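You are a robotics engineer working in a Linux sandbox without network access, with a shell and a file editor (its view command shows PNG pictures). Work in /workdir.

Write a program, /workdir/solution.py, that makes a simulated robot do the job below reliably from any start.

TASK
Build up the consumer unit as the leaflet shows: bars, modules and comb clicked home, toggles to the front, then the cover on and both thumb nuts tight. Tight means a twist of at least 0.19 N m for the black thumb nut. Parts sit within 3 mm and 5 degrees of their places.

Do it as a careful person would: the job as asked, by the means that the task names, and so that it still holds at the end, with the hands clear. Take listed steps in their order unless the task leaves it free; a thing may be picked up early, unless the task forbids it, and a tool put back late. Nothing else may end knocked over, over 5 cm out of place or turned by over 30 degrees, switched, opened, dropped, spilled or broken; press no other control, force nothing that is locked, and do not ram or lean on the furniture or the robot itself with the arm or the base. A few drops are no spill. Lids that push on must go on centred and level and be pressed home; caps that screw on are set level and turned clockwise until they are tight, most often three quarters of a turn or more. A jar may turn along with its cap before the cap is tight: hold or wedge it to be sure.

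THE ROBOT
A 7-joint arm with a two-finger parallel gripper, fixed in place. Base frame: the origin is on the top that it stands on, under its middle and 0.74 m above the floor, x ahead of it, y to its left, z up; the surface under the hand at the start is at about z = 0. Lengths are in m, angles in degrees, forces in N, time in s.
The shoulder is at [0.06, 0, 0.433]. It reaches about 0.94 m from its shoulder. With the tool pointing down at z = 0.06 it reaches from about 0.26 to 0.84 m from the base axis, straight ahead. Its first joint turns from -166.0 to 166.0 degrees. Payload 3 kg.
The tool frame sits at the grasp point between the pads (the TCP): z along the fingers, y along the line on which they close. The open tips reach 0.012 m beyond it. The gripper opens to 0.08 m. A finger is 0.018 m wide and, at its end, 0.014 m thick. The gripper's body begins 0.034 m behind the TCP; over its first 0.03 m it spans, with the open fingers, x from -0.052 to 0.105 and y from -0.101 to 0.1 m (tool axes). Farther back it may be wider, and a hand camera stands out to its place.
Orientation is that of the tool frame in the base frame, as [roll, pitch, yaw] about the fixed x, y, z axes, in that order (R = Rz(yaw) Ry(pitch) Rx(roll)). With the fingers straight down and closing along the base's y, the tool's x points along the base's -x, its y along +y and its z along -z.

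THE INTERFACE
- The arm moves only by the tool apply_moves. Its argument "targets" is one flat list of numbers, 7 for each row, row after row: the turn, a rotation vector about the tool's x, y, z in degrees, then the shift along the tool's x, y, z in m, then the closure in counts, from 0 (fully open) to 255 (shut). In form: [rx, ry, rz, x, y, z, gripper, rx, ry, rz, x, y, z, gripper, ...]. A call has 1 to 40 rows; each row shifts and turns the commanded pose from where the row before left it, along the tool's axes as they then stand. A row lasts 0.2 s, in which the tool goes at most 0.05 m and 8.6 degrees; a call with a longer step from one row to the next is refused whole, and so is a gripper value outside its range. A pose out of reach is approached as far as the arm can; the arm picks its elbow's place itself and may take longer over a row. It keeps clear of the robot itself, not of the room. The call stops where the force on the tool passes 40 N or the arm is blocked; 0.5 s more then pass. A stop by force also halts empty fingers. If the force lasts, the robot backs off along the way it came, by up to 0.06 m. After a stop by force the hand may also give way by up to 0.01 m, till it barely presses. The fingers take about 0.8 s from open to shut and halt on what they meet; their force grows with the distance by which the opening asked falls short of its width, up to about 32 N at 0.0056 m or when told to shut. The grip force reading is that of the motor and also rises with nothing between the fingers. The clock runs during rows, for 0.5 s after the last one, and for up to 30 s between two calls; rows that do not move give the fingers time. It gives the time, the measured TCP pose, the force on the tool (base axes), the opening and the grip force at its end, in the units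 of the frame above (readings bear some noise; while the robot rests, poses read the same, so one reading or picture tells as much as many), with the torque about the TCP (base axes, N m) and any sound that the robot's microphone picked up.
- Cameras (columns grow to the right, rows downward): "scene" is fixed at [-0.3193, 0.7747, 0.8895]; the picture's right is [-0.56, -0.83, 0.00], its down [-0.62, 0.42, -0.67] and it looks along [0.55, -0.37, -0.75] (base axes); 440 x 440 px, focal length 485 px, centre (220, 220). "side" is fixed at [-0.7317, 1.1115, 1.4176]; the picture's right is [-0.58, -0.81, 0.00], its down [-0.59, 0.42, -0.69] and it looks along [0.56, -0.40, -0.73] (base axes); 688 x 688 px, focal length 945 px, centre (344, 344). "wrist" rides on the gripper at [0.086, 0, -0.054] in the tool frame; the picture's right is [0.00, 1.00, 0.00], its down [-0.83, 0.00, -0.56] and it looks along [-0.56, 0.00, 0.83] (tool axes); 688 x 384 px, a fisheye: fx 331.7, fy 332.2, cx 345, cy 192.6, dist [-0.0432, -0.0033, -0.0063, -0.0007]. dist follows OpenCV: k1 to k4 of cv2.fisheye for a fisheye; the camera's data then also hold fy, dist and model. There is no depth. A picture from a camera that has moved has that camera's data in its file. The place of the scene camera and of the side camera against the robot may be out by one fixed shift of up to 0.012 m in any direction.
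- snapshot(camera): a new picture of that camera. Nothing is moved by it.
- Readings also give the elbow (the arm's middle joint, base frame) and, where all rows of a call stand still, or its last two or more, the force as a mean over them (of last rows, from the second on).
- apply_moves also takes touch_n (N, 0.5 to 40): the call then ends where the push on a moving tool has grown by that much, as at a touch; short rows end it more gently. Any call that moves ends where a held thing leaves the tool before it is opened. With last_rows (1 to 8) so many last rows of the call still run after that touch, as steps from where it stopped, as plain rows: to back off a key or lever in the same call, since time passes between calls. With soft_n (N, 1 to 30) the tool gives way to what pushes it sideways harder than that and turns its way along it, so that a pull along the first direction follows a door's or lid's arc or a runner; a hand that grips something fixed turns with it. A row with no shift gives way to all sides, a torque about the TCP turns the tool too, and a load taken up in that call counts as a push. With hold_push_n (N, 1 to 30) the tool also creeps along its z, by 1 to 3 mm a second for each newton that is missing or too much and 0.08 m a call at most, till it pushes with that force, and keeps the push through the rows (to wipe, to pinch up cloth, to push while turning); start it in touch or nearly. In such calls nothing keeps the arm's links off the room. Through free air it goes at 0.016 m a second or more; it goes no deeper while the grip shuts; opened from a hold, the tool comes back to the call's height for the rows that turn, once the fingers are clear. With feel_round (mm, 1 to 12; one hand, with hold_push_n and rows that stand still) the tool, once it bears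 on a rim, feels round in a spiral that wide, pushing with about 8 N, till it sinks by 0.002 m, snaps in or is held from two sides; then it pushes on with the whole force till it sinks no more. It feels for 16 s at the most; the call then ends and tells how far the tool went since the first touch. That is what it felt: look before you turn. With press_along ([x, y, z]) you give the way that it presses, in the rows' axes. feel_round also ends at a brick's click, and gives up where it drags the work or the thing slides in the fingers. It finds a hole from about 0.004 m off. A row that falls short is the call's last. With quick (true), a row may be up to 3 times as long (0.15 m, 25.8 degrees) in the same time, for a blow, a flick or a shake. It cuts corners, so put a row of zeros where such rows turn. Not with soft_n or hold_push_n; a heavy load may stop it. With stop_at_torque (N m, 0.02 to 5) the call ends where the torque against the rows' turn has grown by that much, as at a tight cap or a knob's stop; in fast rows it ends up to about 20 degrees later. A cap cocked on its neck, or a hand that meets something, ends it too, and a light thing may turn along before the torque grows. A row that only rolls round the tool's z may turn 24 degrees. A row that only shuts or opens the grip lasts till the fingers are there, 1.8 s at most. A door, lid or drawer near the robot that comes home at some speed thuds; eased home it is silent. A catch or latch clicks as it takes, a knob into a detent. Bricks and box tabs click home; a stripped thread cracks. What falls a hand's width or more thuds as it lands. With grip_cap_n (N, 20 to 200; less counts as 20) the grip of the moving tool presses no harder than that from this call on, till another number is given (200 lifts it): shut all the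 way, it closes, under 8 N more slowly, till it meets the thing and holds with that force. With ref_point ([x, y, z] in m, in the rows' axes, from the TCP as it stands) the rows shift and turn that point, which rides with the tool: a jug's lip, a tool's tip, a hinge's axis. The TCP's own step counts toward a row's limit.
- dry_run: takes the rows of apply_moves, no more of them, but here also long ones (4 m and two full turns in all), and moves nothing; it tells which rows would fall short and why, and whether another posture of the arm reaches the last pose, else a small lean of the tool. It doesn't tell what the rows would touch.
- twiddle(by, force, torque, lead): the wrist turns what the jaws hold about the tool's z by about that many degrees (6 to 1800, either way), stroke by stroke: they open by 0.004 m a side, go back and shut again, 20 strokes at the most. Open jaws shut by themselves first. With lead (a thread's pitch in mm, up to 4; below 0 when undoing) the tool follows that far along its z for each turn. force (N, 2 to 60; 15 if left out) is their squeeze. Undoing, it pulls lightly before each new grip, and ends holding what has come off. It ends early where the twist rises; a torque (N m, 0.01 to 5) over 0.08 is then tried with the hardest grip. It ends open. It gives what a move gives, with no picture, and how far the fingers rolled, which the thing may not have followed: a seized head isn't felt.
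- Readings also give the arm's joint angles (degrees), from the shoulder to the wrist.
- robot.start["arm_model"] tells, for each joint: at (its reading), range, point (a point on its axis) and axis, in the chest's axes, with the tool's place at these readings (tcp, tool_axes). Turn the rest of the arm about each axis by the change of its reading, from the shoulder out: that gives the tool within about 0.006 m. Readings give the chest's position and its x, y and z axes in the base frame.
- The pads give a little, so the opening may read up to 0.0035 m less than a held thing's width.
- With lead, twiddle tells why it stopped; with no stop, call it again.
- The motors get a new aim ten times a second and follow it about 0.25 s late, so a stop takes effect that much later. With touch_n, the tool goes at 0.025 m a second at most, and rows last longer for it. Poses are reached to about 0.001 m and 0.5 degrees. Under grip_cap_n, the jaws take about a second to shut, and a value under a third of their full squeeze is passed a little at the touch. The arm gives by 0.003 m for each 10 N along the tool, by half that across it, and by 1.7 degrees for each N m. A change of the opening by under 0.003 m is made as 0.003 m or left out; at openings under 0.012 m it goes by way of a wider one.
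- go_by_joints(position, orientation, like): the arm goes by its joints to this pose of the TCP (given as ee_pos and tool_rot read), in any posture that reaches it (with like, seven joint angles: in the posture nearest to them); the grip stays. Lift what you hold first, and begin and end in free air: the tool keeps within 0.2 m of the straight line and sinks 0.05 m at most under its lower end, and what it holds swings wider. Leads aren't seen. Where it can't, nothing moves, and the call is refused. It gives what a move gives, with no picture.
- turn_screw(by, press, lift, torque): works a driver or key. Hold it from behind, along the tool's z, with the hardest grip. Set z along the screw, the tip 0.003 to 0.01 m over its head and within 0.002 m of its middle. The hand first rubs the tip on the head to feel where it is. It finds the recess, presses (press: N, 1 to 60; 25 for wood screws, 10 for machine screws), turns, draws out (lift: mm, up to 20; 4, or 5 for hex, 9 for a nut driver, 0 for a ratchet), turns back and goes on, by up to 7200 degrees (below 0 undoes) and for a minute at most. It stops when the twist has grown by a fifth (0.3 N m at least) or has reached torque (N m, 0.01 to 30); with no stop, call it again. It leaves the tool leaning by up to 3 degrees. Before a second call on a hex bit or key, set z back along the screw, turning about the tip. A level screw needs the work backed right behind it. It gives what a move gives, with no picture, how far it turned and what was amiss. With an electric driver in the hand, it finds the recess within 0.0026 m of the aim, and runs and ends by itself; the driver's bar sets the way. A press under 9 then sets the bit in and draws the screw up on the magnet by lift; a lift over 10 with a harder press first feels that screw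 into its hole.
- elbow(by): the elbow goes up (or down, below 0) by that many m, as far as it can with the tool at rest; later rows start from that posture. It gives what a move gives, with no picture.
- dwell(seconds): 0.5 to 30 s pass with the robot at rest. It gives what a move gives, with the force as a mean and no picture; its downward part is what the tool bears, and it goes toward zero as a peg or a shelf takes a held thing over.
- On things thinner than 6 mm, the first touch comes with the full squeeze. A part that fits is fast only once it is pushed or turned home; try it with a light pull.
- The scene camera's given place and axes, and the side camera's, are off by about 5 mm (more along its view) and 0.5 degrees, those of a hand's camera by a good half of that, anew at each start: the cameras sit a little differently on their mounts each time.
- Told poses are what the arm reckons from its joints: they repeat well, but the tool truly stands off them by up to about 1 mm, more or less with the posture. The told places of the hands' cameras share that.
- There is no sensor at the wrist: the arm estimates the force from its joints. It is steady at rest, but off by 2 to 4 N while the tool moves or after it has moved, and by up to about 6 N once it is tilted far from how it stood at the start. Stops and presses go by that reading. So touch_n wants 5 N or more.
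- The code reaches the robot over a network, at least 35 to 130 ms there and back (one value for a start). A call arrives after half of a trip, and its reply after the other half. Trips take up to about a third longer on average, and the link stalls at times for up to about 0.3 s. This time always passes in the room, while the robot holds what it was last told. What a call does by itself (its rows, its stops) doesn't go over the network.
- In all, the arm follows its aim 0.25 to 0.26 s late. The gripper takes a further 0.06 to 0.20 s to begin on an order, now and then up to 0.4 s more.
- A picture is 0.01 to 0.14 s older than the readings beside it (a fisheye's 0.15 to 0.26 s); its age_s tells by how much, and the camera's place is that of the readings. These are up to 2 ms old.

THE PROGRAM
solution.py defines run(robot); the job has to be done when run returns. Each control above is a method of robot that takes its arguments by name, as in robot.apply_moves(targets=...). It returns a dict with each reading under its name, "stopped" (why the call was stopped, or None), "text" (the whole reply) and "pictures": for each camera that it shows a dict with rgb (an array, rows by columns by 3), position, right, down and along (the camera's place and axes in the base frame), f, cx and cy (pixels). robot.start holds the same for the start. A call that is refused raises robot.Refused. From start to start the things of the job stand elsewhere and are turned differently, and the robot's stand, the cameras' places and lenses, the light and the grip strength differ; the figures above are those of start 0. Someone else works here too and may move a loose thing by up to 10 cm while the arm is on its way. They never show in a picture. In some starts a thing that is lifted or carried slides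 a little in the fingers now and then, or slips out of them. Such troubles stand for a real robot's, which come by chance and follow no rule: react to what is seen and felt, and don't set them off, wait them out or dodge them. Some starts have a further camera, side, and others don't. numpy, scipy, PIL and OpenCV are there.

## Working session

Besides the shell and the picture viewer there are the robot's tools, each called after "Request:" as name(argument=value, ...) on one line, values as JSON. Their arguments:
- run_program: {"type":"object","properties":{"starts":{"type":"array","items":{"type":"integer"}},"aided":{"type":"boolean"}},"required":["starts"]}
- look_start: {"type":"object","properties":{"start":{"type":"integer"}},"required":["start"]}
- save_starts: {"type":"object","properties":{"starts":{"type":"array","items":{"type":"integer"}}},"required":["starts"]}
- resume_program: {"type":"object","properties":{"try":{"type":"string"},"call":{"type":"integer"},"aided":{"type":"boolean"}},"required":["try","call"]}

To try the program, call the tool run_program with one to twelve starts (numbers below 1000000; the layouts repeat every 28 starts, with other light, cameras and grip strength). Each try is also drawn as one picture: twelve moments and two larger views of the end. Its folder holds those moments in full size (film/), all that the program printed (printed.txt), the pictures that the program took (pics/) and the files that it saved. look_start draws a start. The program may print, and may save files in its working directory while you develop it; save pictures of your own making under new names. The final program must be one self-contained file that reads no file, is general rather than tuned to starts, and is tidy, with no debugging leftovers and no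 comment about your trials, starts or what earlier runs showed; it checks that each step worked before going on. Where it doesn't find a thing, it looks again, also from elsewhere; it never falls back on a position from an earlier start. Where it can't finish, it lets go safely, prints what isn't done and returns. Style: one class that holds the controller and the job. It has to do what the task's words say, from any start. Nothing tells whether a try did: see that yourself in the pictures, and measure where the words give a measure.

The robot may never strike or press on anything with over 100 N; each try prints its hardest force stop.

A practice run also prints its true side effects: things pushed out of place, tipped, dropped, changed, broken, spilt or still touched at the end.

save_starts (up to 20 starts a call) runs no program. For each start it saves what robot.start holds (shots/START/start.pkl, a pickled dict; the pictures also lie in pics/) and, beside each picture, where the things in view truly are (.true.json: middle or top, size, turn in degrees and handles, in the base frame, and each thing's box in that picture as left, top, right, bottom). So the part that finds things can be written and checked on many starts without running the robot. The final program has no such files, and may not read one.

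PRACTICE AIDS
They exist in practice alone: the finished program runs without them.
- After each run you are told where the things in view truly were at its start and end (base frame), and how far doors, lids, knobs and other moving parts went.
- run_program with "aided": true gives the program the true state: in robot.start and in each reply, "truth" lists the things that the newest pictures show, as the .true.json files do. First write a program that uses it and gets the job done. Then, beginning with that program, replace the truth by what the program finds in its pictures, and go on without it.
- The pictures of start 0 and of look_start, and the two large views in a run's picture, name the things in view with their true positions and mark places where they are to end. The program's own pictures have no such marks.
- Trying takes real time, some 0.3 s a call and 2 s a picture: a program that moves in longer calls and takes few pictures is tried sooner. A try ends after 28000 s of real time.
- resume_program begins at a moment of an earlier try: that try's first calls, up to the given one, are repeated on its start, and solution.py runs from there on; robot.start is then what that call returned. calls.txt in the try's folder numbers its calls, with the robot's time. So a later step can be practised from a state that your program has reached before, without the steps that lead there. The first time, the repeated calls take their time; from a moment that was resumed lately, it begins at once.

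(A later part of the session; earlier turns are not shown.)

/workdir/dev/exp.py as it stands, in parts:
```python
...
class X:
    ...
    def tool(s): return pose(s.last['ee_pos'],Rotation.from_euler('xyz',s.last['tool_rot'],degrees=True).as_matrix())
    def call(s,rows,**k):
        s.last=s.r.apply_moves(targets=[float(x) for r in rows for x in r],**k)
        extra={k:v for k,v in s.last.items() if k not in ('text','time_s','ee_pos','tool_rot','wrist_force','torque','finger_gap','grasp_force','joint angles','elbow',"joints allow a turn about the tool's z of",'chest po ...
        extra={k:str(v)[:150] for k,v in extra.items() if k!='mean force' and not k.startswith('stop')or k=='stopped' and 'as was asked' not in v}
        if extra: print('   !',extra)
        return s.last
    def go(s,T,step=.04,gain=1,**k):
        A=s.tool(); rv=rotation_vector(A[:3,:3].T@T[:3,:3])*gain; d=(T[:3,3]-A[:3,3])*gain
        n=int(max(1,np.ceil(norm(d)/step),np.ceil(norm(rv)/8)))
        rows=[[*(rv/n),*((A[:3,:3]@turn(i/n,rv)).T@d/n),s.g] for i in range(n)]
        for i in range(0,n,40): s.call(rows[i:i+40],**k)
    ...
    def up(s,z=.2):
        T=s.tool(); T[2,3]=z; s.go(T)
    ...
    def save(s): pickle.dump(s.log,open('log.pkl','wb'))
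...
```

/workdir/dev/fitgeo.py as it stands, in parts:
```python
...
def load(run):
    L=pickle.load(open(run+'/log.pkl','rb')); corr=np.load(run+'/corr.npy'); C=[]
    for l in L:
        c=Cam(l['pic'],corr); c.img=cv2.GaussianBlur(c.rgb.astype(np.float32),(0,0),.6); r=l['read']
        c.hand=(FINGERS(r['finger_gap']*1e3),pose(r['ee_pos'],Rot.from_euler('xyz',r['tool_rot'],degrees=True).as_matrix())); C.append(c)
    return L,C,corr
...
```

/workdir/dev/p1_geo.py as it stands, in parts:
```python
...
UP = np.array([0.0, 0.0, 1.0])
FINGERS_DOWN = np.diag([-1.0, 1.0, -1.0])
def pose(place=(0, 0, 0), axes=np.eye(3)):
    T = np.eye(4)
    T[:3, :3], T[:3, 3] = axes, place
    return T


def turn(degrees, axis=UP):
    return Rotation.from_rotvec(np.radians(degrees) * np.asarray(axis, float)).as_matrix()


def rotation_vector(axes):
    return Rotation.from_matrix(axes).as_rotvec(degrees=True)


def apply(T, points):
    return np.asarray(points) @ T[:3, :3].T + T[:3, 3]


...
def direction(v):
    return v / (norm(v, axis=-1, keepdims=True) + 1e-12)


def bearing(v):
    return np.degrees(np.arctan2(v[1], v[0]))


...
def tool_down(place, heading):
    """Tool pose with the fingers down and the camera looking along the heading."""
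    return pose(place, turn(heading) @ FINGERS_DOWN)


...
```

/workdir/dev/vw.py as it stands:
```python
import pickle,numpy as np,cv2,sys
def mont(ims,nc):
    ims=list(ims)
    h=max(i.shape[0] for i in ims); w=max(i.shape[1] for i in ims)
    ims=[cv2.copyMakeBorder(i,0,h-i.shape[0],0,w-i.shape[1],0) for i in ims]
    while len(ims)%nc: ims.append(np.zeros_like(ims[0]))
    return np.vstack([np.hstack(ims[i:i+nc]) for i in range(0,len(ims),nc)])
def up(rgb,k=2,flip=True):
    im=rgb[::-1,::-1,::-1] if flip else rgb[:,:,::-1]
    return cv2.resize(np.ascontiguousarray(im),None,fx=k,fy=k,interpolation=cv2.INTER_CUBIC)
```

Request:
resume_program(try="011_start12", call=290, aided=true)

```text
start 12: the program ran to its end; ended at 613 s after 22 calls; force stops 0; side effects: none; picture: runs/012_start12/film.png
truly, at the start (base frame, m): consumer unit middle [0.466, -0.059, 0.045], turned -134.0 degrees; white front cover middle [0.232, -0.355, 0.031], turned -35.0 degrees; main isolator middle [0.693, 0.062, 0.037], turned -153.0 degrees; trip module middle [0.749, 0.131, 0.037], turned -129.0 degrees; blue breaker middle [0.597, 0.146, 0.037], turned -152.0 degrees; blue breaker middle [0.487, 0.288, 0.037], turned -160.0 degrees; yellow breaker middle [0.576, 0.23, 0.037], turned -135.0 degrees; green breaker middle [0.606, 0.29, 0.037], turned -166.0 degrees; yellow breaker middle [0.518, 0.35, 0.037], turned -133.0 degrees; green breaker middle [0.676, 0.214, 0.037], turned -116.0 degrees; blank module middle [0.677, 0.341, 0.033], turned -150.0 degrees; blue neutral bar middle [0.349, 0.188, 0.013], turned -112.0 degrees; green earth bar middle [0.396, 0.069, 0.013], turned -147.0 degrees; orange busbar comb middle [0.241, 0.076, 0.02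], turned -134.0 degrees; black thumb nut middle [0.216, -0.117, 0.008], turned -125.0 degrees; black thumb nut middle [0.351, -0.279, 0.008], turned -132.0 degrees
truly, at the end (base frame, m): consumer unit middle [0.466, -0.059, 0.045], turned -135.0 degrees; white front cover middle [0.466, -0.059, 0.062], turned 45.0 degrees; main isolator middle [0.53, 0.005, 0.062], turned -134.0 degrees; trip module middle [0.501, -0.023, 0.062], turned -135.0 degrees; blue breaker middle [0.481, -0.045, 0.062], turned -135.0 degrees; blue breaker middle [0.467, -0.06, 0.062], turned -135.0 degrees; yellow breaker middle [0.453, -0.074, 0.062], turned -135.0 degrees; green breaker middle [0.438, -0.088, 0.062], turned -135.0 degrees; yellow breaker middle [0.424, -0.102, 0.062], turned -135.0 degrees; green breaker middle [0.41, -0.116, 0.062], turned -135.0 degrees; blank module middle [0.396, -0.131, 0.058], turned -135.0 degrees; orange busbar comb middle [0.241, 0.076, 0.02], turned -134.0 degrees; black thumb nut middle [0.216, -0.117, 0.008], turned -125.0 degrees; black thumb nut middle [0.361, -0.166, 0.083], turned -53.0 degrees; consumer unit leaflet middle [0.651, -0.261, 0.133], turned -136.0 degrees
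free 112.9 [-0.09, 0.26, 0.1] 0.0385 0.1 [-125.0, -43.0] None
free 108.7 [0.26, 0.34, -0.03] 0.0385 0.0 [-125.0, -43.0] None
free 105.0 [0.01, 0.07, 0.25] 0.0385 0.1 [-125.0, -43.0] None
free 100.8 [-0.04, -0.06, 0.16] 0.0385 0.0 [-125.0, -43.0] None
shut 100.8 [-0.04, -0.09, 0.04] 0.0242 35.5 [-125.0, -43.0] None
held 99.7 [-0.3, 0.07, 0.6] 0.0242 36.4 [-125.0, -43.0] None
held 97.5 [-0.26, 0.24, 0.4] 0.0242 36.2 [-125.0, -45.0] None
held 95.4 [-0.05, -0.09, 0.52] 0.0242 35.8 [-125.0, -47.0] None
held 93.4 [-0.1, -0.18, 0.43] 0.0242 35.9 [-125.0, -48.0] None
held 91.5 [-0.04, 0.14, 0.3] 0.0242 36.8 [-125.0, -50.0] None
held 89.7 [-0.02, 0.21, 0.77] 0.0244 36.2 [-125.0, -51.0] None
held 87.5 [0.09, 0.26, 0.76] 0.0246 35.4 [-125.0, -52.0] None
held 85.6 [0.01, 0.14, 0.45] 0.0247 35.6 [-125.0, -52.0] None
held 83.6 [0.03, 0.44, 0.44] 0.0248 36.3 [-125.0, -52.0] None
held 81.4 [-0.02, 0.16, 0.5] 0.025 36.2 [-125.0, -53.0] None
   ! {'stopped': 'stopped in row 2: the torque grew by the amount asked; the commanded pose is now the measured one'}
stop 79.4 [-0.16, 0.25, -0.04] 0.0251 35.7 [-125.0, -53.0] None
stopped in row 2: the torque grew by the amount asked; the commanded pose is now the measured one
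open 79.4 [-0.18, 0.19, 0.11] 0.0401 0.1 [-125.0, -53.0] None
0.3 None 90.0
tw -10.2 [-0.2, 0.2, 0.17] 0.04 0.0 [-125.0, -53.0] None
0.35 None 90.0
tw 19.5 [0.01, 0.09, -0.02] 0.0395 0.0 [-125.0, -53.0] None
```

```bash
cd /workdir; cat > solution.py <<'EOF'
import sys
sys.path.insert(0,'/workdir/dev')
from exp import *
def run(robot):
    x=X(robot); x.mount,x.unit,x.placed,H,x.T0=pickle.load(open('/workdir/runs/008_start12/state.pkl','rb')); x.g=128
    def t(n):
        r=robot.snapshot(camera='wrist'); print(n,x.last['stopped'],x.last['fingers rolled'],x.last['strokes'],[t['yaw'] for t in r['truth'] if 'nut' in t['name'] or t['name']=='consumer unit'],x.last.get('heard'),x.last['time_s'])
    x.go(tool_down(apply(x.unit,[.15,0,.091]),-134))
    for tq,by in ((.09,720),(.1,180),(.15,180),(.15,180),(.2,180),(.2,180),(.25,180),(.25,180),(.3,180),(.3,180),(.35,180),(.4,180),(.5,180),(.7,180)):
        x.last=robot.twiddle(by=by,force=30,torque=tq,lead=1.0); t(tq)
EOF
```

```text
(no output)
```

Request:
resume_program(try="010_start12", call=283, aided=true)

```text
start 12: the program ran to its end; ended at 706 s after 29 calls; force stops 0; side effects: cu cover is still touched; picture: runs/013_start12/film.png
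truly, at the start (base frame, m): consumer unit middle [0.466, -0.059, 0.045], turned -134.0 degrees; white front cover middle [0.232, -0.355, 0.031], turned -35.0 degrees; main isolator middle [0.693, 0.062, 0.037], turned -153.0 degrees; trip module middle [0.749, 0.131, 0.037], turned -129.0 degrees; blue breaker middle [0.597, 0.146, 0.037], turned -152.0 degrees; blue breaker middle [0.487, 0.288, 0.037], turned -160.0 degrees; yellow breaker middle [0.576, 0.23, 0.037], turned -135.0 degrees; green breaker middle [0.606, 0.29, 0.037], turned -166.0 degrees; yellow breaker middle [0.518, 0.35, 0.037], turned -133.0 degrees; green breaker middle [0.676, 0.214, 0.037], turned -116.0 degrees; blank module middle [0.677, 0.341, 0.033], turned -150.0 degrees; blue neutral bar middle [0.349, 0.188, 0.013], turned -112.0 degrees; green earth bar middle [0.396, 0.069, 0.013], turned -147.0 degrees; orange busbar comb middle [0.241, 0.076, 0.02], turned -134.0 degrees; black thumb nut middle [0.216, -0.117, 0.008], turned -125.0 degrees; black thumb nut middle [0.351, -0.279, 0.008], turned -132.0 degrees
truly, at the end (base frame, m): consumer unit middle [0.466, -0.059, 0.045], turned -135.0 degrees; white front cover middle [0.466, -0.059, 0.062], turned 46.0 degrees; main isolator middle [0.53, 0.005, 0.062], turned -134.0 degrees; trip module middle [0.502, -0.023, 0.062], turned -135.0 degrees; blue breaker middle [0.481, -0.045, 0.062], turned -135.0 degrees; blue breaker middle [0.467, -0.059, 0.062], turned -135.0 degrees; yellow breaker middle [0.453, -0.074, 0.062], turned -135.0 degrees; green breaker middle [0.439, -0.088, 0.062], turned -135.0 degrees; yellow breaker middle [0.425, -0.102, 0.062], turned -135.0 degrees; green breaker middle [0.411, -0.116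, 0.062], turned -135.0 degrees; blank module middle [0.397, -0.131, 0.058], turned -135.0 degrees; orange busbar comb middle [0.241, 0.076, 0.02], turned -134.0 degrees; black thumb nut middle [0.216, -0.117, 0.008], turned -125.0 degrees; black thumb nut middle [0.361, -0.166, 0.083], turned -66.0 degrees; consumer unit leaflet middle [0.651, -0.261, 0.133], turned -136.0 degrees
0.09 the twist at the wrist rose to the torque asked for 234.0 4 [-135.0, -125.0, -19.0] None 532.0
0.1 the twist at the wrist rose to the torque asked for 2.0 2 [-135.0, -125.0, -20.0] None 544.4
0.15 the twist at the wrist rose to the torque asked for 2.0 2 [-135.0, -125.0, -24.0] None 556.9
0.15 the twist at the wrist rose to the torque asked for 1.0 2 [-135.0, -125.0, -26.0] None 569.2
0.2 the twist at the wrist rose to the torque asked for 2.0 2 [-135.0, -125.0, -30.0] None 581.7
0.2 the twist at the wrist rose to the torque asked for 1.0 2 [-135.0, -125.0, -31.0] None 594.1
0.25 the twist at the wrist rose to the torque asked for 1.0 2 [-135.0, -125.0, -40.0] None 606.5
0.25 the twist at the wrist rose to the torque asked for 1.0 2 [-135.0, -125.0, -42.0] None 619.1
0.3 the twist at the wrist rose to the torque asked for 1.0 2 [-135.0, -125.0, -43.0] None 631.2
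0.3 the twist at the wrist rose to the torque asked for 1.0 2 [-135.0, -125.0, -46.0] None 643.5
0.35 the twist at the wrist rose to the torque asked for 1.0 2 [-135.0, -125.0, -48.0] None 655.5
0.4 the twist at the wrist rose to the torque asked for 1.0 2 [-135.0, -125.0, -51.0] None 667.4
0.5 None 180.0 3 [-135.0, -125.0, -60.0] None 686.6
0.7 None 180.0 3 [-135.0, -125.0, -66.0] None 705.4
```

```bash
cd /workdir; cat > dev/p3_path.py <<'EOF'
# ---------------------------------------------------------------- paths

SHOULDER = np.array([0.06, 0.0, 0.433])


def to_polar(T):
    """Radius, azimuth and height round the shoulder, and the tool's heading and lean from there."""
    offset = T[:2, 3] - SHOULDER[:2]
    axes = turn(-bearing(offset)) @ T[:3, :3] @ FINGERS_DOWN
    lean = direction(np.cross(UP, axes[:, 2])) * np.degrees(np.arccos(np.clip(axes[2, 2], -1, 1)))
    heading = (bearing(turn(-1, lean) @ axes[:, 0]) + 135) % 360 - 135
    return np.array([norm(offset), bearing(offset), T[2, 3], heading, *lean[:2]])


def from_polar(radius, azimuth, height, heading, roll=0.0, pitch=0.0):
    place = turn(azimuth) @ [radius, 0, height] + SHOULDER * [1, 1, 0]
    return pose(place, turn(azimuth) @ turn(1, [roll, pitch, 0]) @ turn(heading) @ FINGERS_DOWN)


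def stretch(T):
    """Distance from the shoulder to the wrist at a tool pose."""
    flange = T[:3, 3] - 0.207 * T[:3, 2] - SHOULDER
    return np.hypot(flange @ T[:3, 2], norm(np.cross(flange, T[:3, 2])) - 0.088)


def arc(A, B):
    """Poses from A to B along an arc round the shoulder that keeps the wrist within its range."""
    a, b = to_polar(A), to_polar(B)
    count = int(max(1, np.ceil(np.abs((b - a) / [0.03, 4, 0.03, 8, 6, 6]).max())))
    return [from_polar(*(a + (b - a) * i / count)) for i in range(1, count + 1)]


def rows_along(poses, closure, step=0.04, spin=8.0):
    rows = []
    for A, B in zip(poses, poses[1:]):
        rotation, shift = rotation_vector(A[:3, :3].T @ B[:3, :3]), B[:3, 3] - A[:3, 3]
        n = int(max(1, np.ceil(norm(shift) / step), np.ceil(norm(rotation) / spin)))
        rows += [[*rotation / n, *shift / n @ A[:3, :3] @ turn(i / n, rotation), closure] for i in range(n)]
    return rows


EOF
cat > solution.py <<'EOF'
import sys
sys.path.insert(0,'/workdir/dev')
from exp import *
exec(open('/workdir/dev/p3_path.py').read())
def run(robot):
    x=X(robot)
    def go(T):
        rows=rows_along([x.tool()]+arc(x.tool(),T),0)
        for i in range(0,len(rows),40): x.call(rows[i:i+40])
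    x.up(.36); truth={}
    for az,h in [(a,-90) for a in (105,75,45,15,-15,-45,-75)]+[(a,90) for a in (-105,-75,-45,-15,15,45)]:
        go(from_polar(.45,az,.36,h))
        r=robot.snapshot(camera='wrist'); x.log.append(dict(name='survey',pic=r['pictures']['wrist'],read={k:v for k,v in x.last.items() if k!='pictures'},truth=r.get('truth')))
        print(az,h,x.last['joint angles'])
    x.save()
EOF
```

```text
(no output)
```

Request:
run_program(starts=[0,19], aided=true)

```text
start 0: the program ran to its end; ended at 36 s after 27 calls; force stops 0; side effects: none; picture: runs/014_start0/film.png
truly, at the start (base frame, m): consumer unit middle [0.334, 0.3, 0.045], turned -94.0 degrees; white front cover middle [0.375, -0.052, 0.031], turned 1.0 degrees; main isolator middle [0.362, 0.546, 0.037], turned -98.0 degrees; trip module middle [0.412, 0.609, 0.037], turned -92.0 degrees; blue breaker middle [0.216, 0.532, 0.037], turned -91.0 degrees; blue breaker middle [0.141, 0.636, 0.037], turned -105.0 degrees; yellow breaker middle [0.248, 0.583, 0.037], turned -84.0 degrees; green breaker middle [0.243, 0.671, 0.037], turned -110.0 degrees; yellow breaker middle [0.167, 0.733, 0.037], turned -77.0 degrees; green breaker middle [0.424, 0.662, 0.037], turned -92.0 degrees; blank module middle [0.347, 0.751, 0.033], turned -59.0 degrees; blue neutral bar middle [0.181, 0.438, 0.013], turned -76.0 degrees; green earth bar middle [0.159, 0.312, 0.013], turned -105.0 degrees; orange busbar comb middle [0.17, 0.162, 0.02], turned -95.0 degrees; black thumb nut middle [0.296, 0.074, 0.008], turned -91.0 degrees; black thumb nut middle [0.441, 0.078, 0.008], turned -78.0 degrees
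truly, at the end (base frame, m): consumer unit middle [0.334, 0.3, 0.045], turned -94.0 degrees; white front cover middle [0.375, -0.052, 0.031], turned 1.0 degrees; main isolator middle [0.362, 0.546, 0.037], turned -98.0 degrees; trip module middle [0.412, 0.609, 0.037], turned -92.0 degrees; blue breaker middle [0.216, 0.532, 0.037], turned -91.0 degrees; blue breaker middle [0.141, 0.636, 0.037], turned -105.0 degrees; yellow breaker middle [0.248, 0.583, 0.037], turned -84.0 degrees; green breaker middle [0.243, 0.671, 0.037], turned -110.0 degrees; yellow breaker middle [0.167, 0.733, 0.037], turned -77.0 degrees; green breaker middle [0.424, 0.662, 0.037], turned -92.0 degrees; blank module middle [0.347, 0.751, 0.033], turned -59.0 degrees; blue neutral bar middle [0.181, 0.438, 0.013], turned -76.0 degrees; green earth bar middle [0.159, 0.312, 0.013], turned -105.0 degrees; orange busbar comb middle [0.17, 0.162, 0.02], turned -95.0 degrees; black thumb nut middle [0.296, 0.074, 0.008], turned -91.0 degrees; black thumb nut middle [0.441, 0.078, 0.008], turned -78.0 degrees
105 -90 [68.2, -14.2, 36.5, 142.6, 11.1, 49.1, 81.8]
75 -90 [50.4, -11.8, 24.4, 141.9, 6.3, 49.6, 85.0]
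45 -90 [33.6, -11.4, 11.4, 142.6, 3.0, 48.6, 87.5]
15 -90 [16.8, -11.3, -2.0, 142.8, 0.1, 48.5, 89.7]
-15 -90 [3.4, -12.1, -18.1, 142.8, -5.1, 48.7, 94.0]
-45 -90 [-14.1, -13.3, -30.8, 142.7, -9.0, 49.1, 97.1]
-75 -90 [-29.6, -16.0, -45.1, 142.5, -14.8, 49.6, 101.0]
-105 90 [-24.5, -47.3, -74.8, 138.5, -49.7, 67.7, -53.2]
-75 90 [3.2, -42.0, -73.5, 139.3, -45.7, 64.3, -56.0]
-45 90 [30.2, -37.3, -71.9, 140.0, -41.4, 60.6, -59.2]
-15 90 [56.5, -31.5, -69.0, 140.5, -35.9, 57.5, -62.9]
15 90 [80.3, -26.3, -64.0, 141.6, -29.3, 54.2, -68.1]
45 90 [102.2, -20.1, -56.4, 141.5, -21.1, 52.1, -73.8]

start 19: the program ran to its end; ended at 34 s after 27 calls; force stops 0; side effects: none; picture: runs/014_start19/film.png
truly, at the start (base frame, m): consumer unit middle [0.325, 0.295, 0.045], turned -88.0 degrees; white front cover middle [0.339, -0.102, 0.031], turned 9.0 degrees; main isolator middle [0.353, 0.543, 0.037], turned -83.0 degrees; trip module middle [0.348, 0.619, 0.037], turned -79.0 degrees; blue breaker middle [0.108, 0.441, 0.037], turned -102.0 degrees; blue breaker middle [0.194, 0.683, 0.037], turned -92.0 degrees; yellow breaker middle [0.219, 0.559, 0.037], turned -108.0 degrees; green breaker middle [0.165, 0.622, 0.037], turned -74.0 degrees; yellow breaker middle [0.232, 0.733, 0.037], turned -71.0 degrees; green breaker middle [0.481, 0.667, 0.037], turned -112.0 degrees; blank module middle [0.395, 0.739, 0.033], turned -72.0 degrees; blue neutral bar middle [0.137, 0.357, 0.013], turned -83.0 degrees; green earth bar middle [0.182, 0.381, 0.013], turned -95.0 degrees; orange busbar comb middle [0.174, 0.209, 0.02], turned -88.0 degrees; black thumb nut middle [0.158, 0.075, 0.008], turned -120.0 degrees; black thumb nut middle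 [0.459, 0.073, 0.008], turned -81.0 degrees
truly, at the end (base frame, m): consumer unit middle [0.325, 0.295, 0.045], turned -88.0 degrees; white front cover middle [0.339, -0.102, 0.031], turned 9.0 degrees; main isolator middle [0.353, 0.543, 0.037], turned -83.0 degrees; trip module middle [0.348, 0.619, 0.037], turned -79.0 degrees; blue breaker middle [0.108, 0.441, 0.037], turned -102.0 degrees; blue breaker middle [0.194, 0.683, 0.037], turned -92.0 degrees; yellow breaker middle [0.219, 0.559, 0.037], turned -108.0 degrees; green breaker middle [0.165, 0.622, 0.037], turned -74.0 degrees; yellow breaker middle [0.232, 0.733, 0.037], turned -71.0 degrees; green breaker middle [0.481, 0.667, 0.037], turned -112.0 degrees; blank module middle [0.395, 0.739, 0.033], turned -72.0 degrees; blue neutral bar middle [0.137, 0.357, 0.013], turned -83.0 degrees; green earth bar middle [0.182, 0.381, 0.013], turned -95.0 degrees; orange busbar comb middle [0.174, 0.209, 0.02], turned -88.0 degrees; black thumb nut middle [0.158, 0.075, 0.008], turned -120.0 degrees; black thumb nut middle [0.459, 0.073, 0.008], turned -81.0 degrees
105 -90 [77.1, -12.6, 27.9, 142.5, 7.6, 49.0, 84.6]
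75 -90 [59.2, -11.5, 15.6, 142.4, 4.5, 48.8, 86.1]
45 -90 [45.7, -11.4, -0.7, 142.7, -0.3, 48.5, 90.4]
15 -90 [28.2, -11.6, -13.1, 142.6, -3.6, 48.8, 92.6]
-15 -90 [13.4, -12.8, -28.4, 142.6, -7.4, 49.0, 95.4]
-45 -90 [-3.0, -15.6, -41.6, 142.7, -13.6, 49.6, 100.8]
-75 -90 [-20.9, -18.6, -53.5, 141.8, -19.2, 51.1, 104.0]
-105 90 [-22.2, -55.0, -74.6, 138.1, -55.3, 73.5, -49.3]
-75 90 [6.9, -50.0, -75.1, 138.2, -52.4, 70.0, -51.1]
-45 90 [34.2, -45.6, -73.8, 139.2, -48.8, 66.5, -53.9]
-15 90 [61.8, -41.1, -72.8, 139.7, -44.6, 62.9, -57.1]
15 90 [89.0, -35.3, -70.9, 140.2, -39.5, 59.5, -60.6]
45 90 [115.0, -29.9, -68.1, 140.5, -33.0, 56.7, -65.1]
```

```bash
cd /workdir; cat > /tmp/m.py <<'EOF'
import sys; sys.path.insert(0,'/workdir/dev')
from vw import *
L=pickle.load(open(sys.argv[1],'rb')); a=int(sys.argv[2]) if len(sys.argv)>2 else 0; b=int(sys.argv[3]) if len(sys.argv)>3 else 99
nc=int(sys.argv[4]) if len(sys.argv)>4 else 2; k=float(sys.argv[5]) if len(sys.argv)>5 else 1
print([l['name'] for l in L[a:b]])
cv2.imwrite('/workdir/v/m.png',mont([up(l['pic']['rgb'],k) for l in L[a:b]],nc))
EOF
python3 /tmp/m.py runs/014_start19/log.pkl 0 13 3 0.75
```

```text
['survey', 'survey', 'survey', 'survey', 'survey', 'survey', 'survey', 'survey', 'survey', 'survey', 'survey', 'survey', 'survey']
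```

View /workdir/v/m.png

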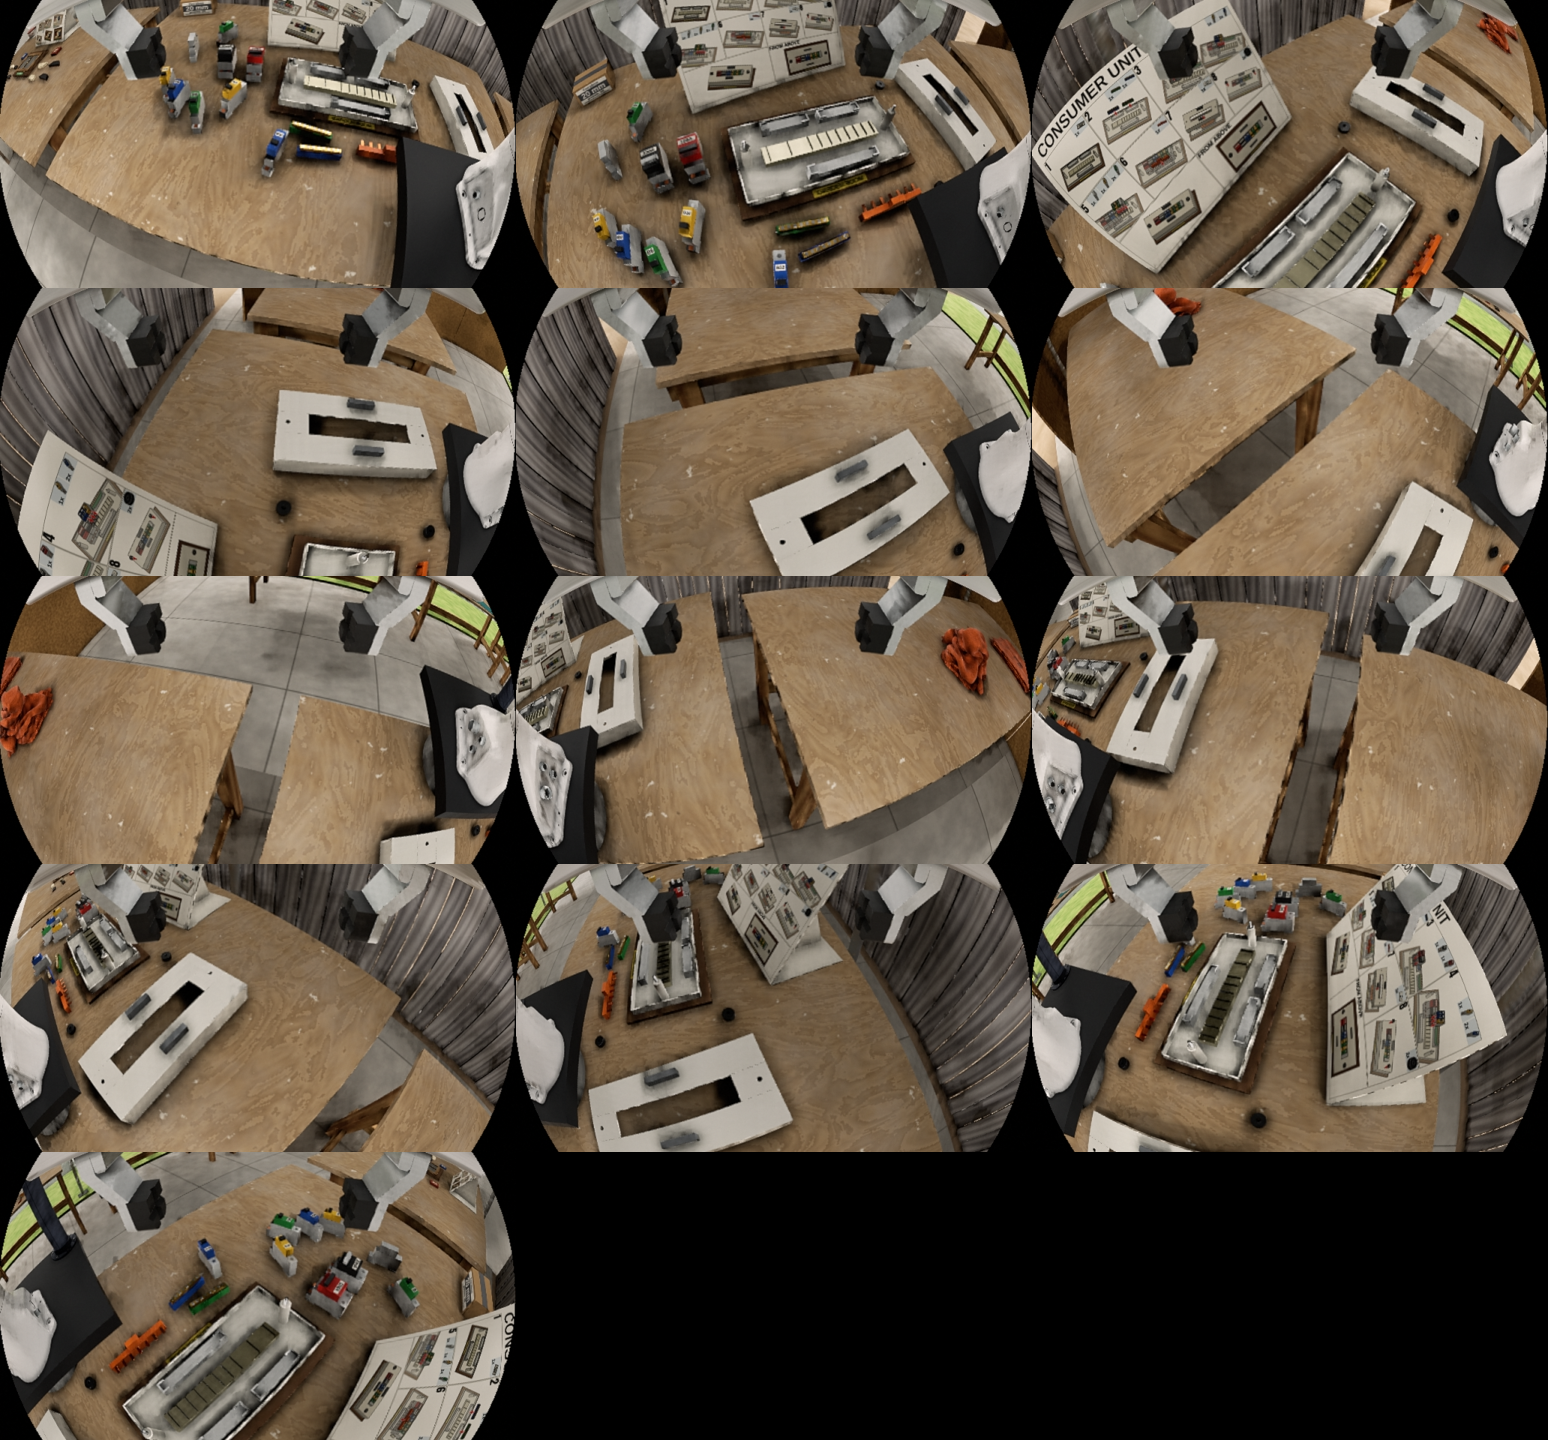

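```bash
cd /workdir; cat > solution.py <<'EOF'
import sys
sys.path.insert(0,'/workdir/dev')
from exp import *
exec(open('/workdir/dev/p3_path.py').read())
def run(robot):
    x=X(robot); f=open('notes.txt','w')
    def note(*a): print(*a,x.last['joint angles'],x.last['elbow'],x.last['time_s'],x.last['stopped'],file=f)
    def go(T):
        rows=rows_along([x.tool()]+arc(x.tool(),T),0)
        for i in range(0,len(rows),40): x.call(rows[i:i+40])
    def shot(name):
        r=robot.snapshot(camera='wrist'); x.log.append(dict(name=name,pic=r['pictures']['wrist'],read={k:v for k,v in x.last.items() if k!='pictures'},truth=r.get('truth')))
    x.up(.36)
    for az,h in [(a,-90) for a in (100,70,40,10,-20,-50)]+[(a,90) for a in (-95,-65,-35,-5,25,55)]:
        go(from_polar(.47,az,.36,h)); note(az,h)
        if abs(x.last['joint angles'][2])>40:
            x.last=robot.elbow(by=.3); note('elbow')
        shot('survey')
    truth={}
    for l in x.log:
        for t in l['truth']: truth[(t['name'],tuple(t['centre']))]=t
    U=[t for t in truth.values() if t['name']=='consumer unit'][0]; U=pose([*U['centre'][:2],0],turn(U['yaw']))
    for dx,dy,z,h in((-.22,-.12,.2,180),(-.3,-.05,.2,180),(-.05,-.12,.2,180),(.1,-.08,.2,90)):
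        go(tool_down(apply(U,[dx,dy,z]),bearing(U[:3,0])+h)); note('close'); shot('close')
    T=from_polar(.45,0,.36,0); go(T); note('home')
    x.last=robot.go_by_joints(position=list(T[:3,3]),orientation=list(Rotation.from_matrix(T[:3,:3]).as_euler('xyz',degrees=True)),like=[0,0,0,135,0,45,0]); note('joints',x.last['ee_pos'],x.last['tool_rot'])
    pickle.dump(list(truth.values()),open('truth.pkl','wb')); x.save(); f.close()
EOF
```

```text
(no output)
```

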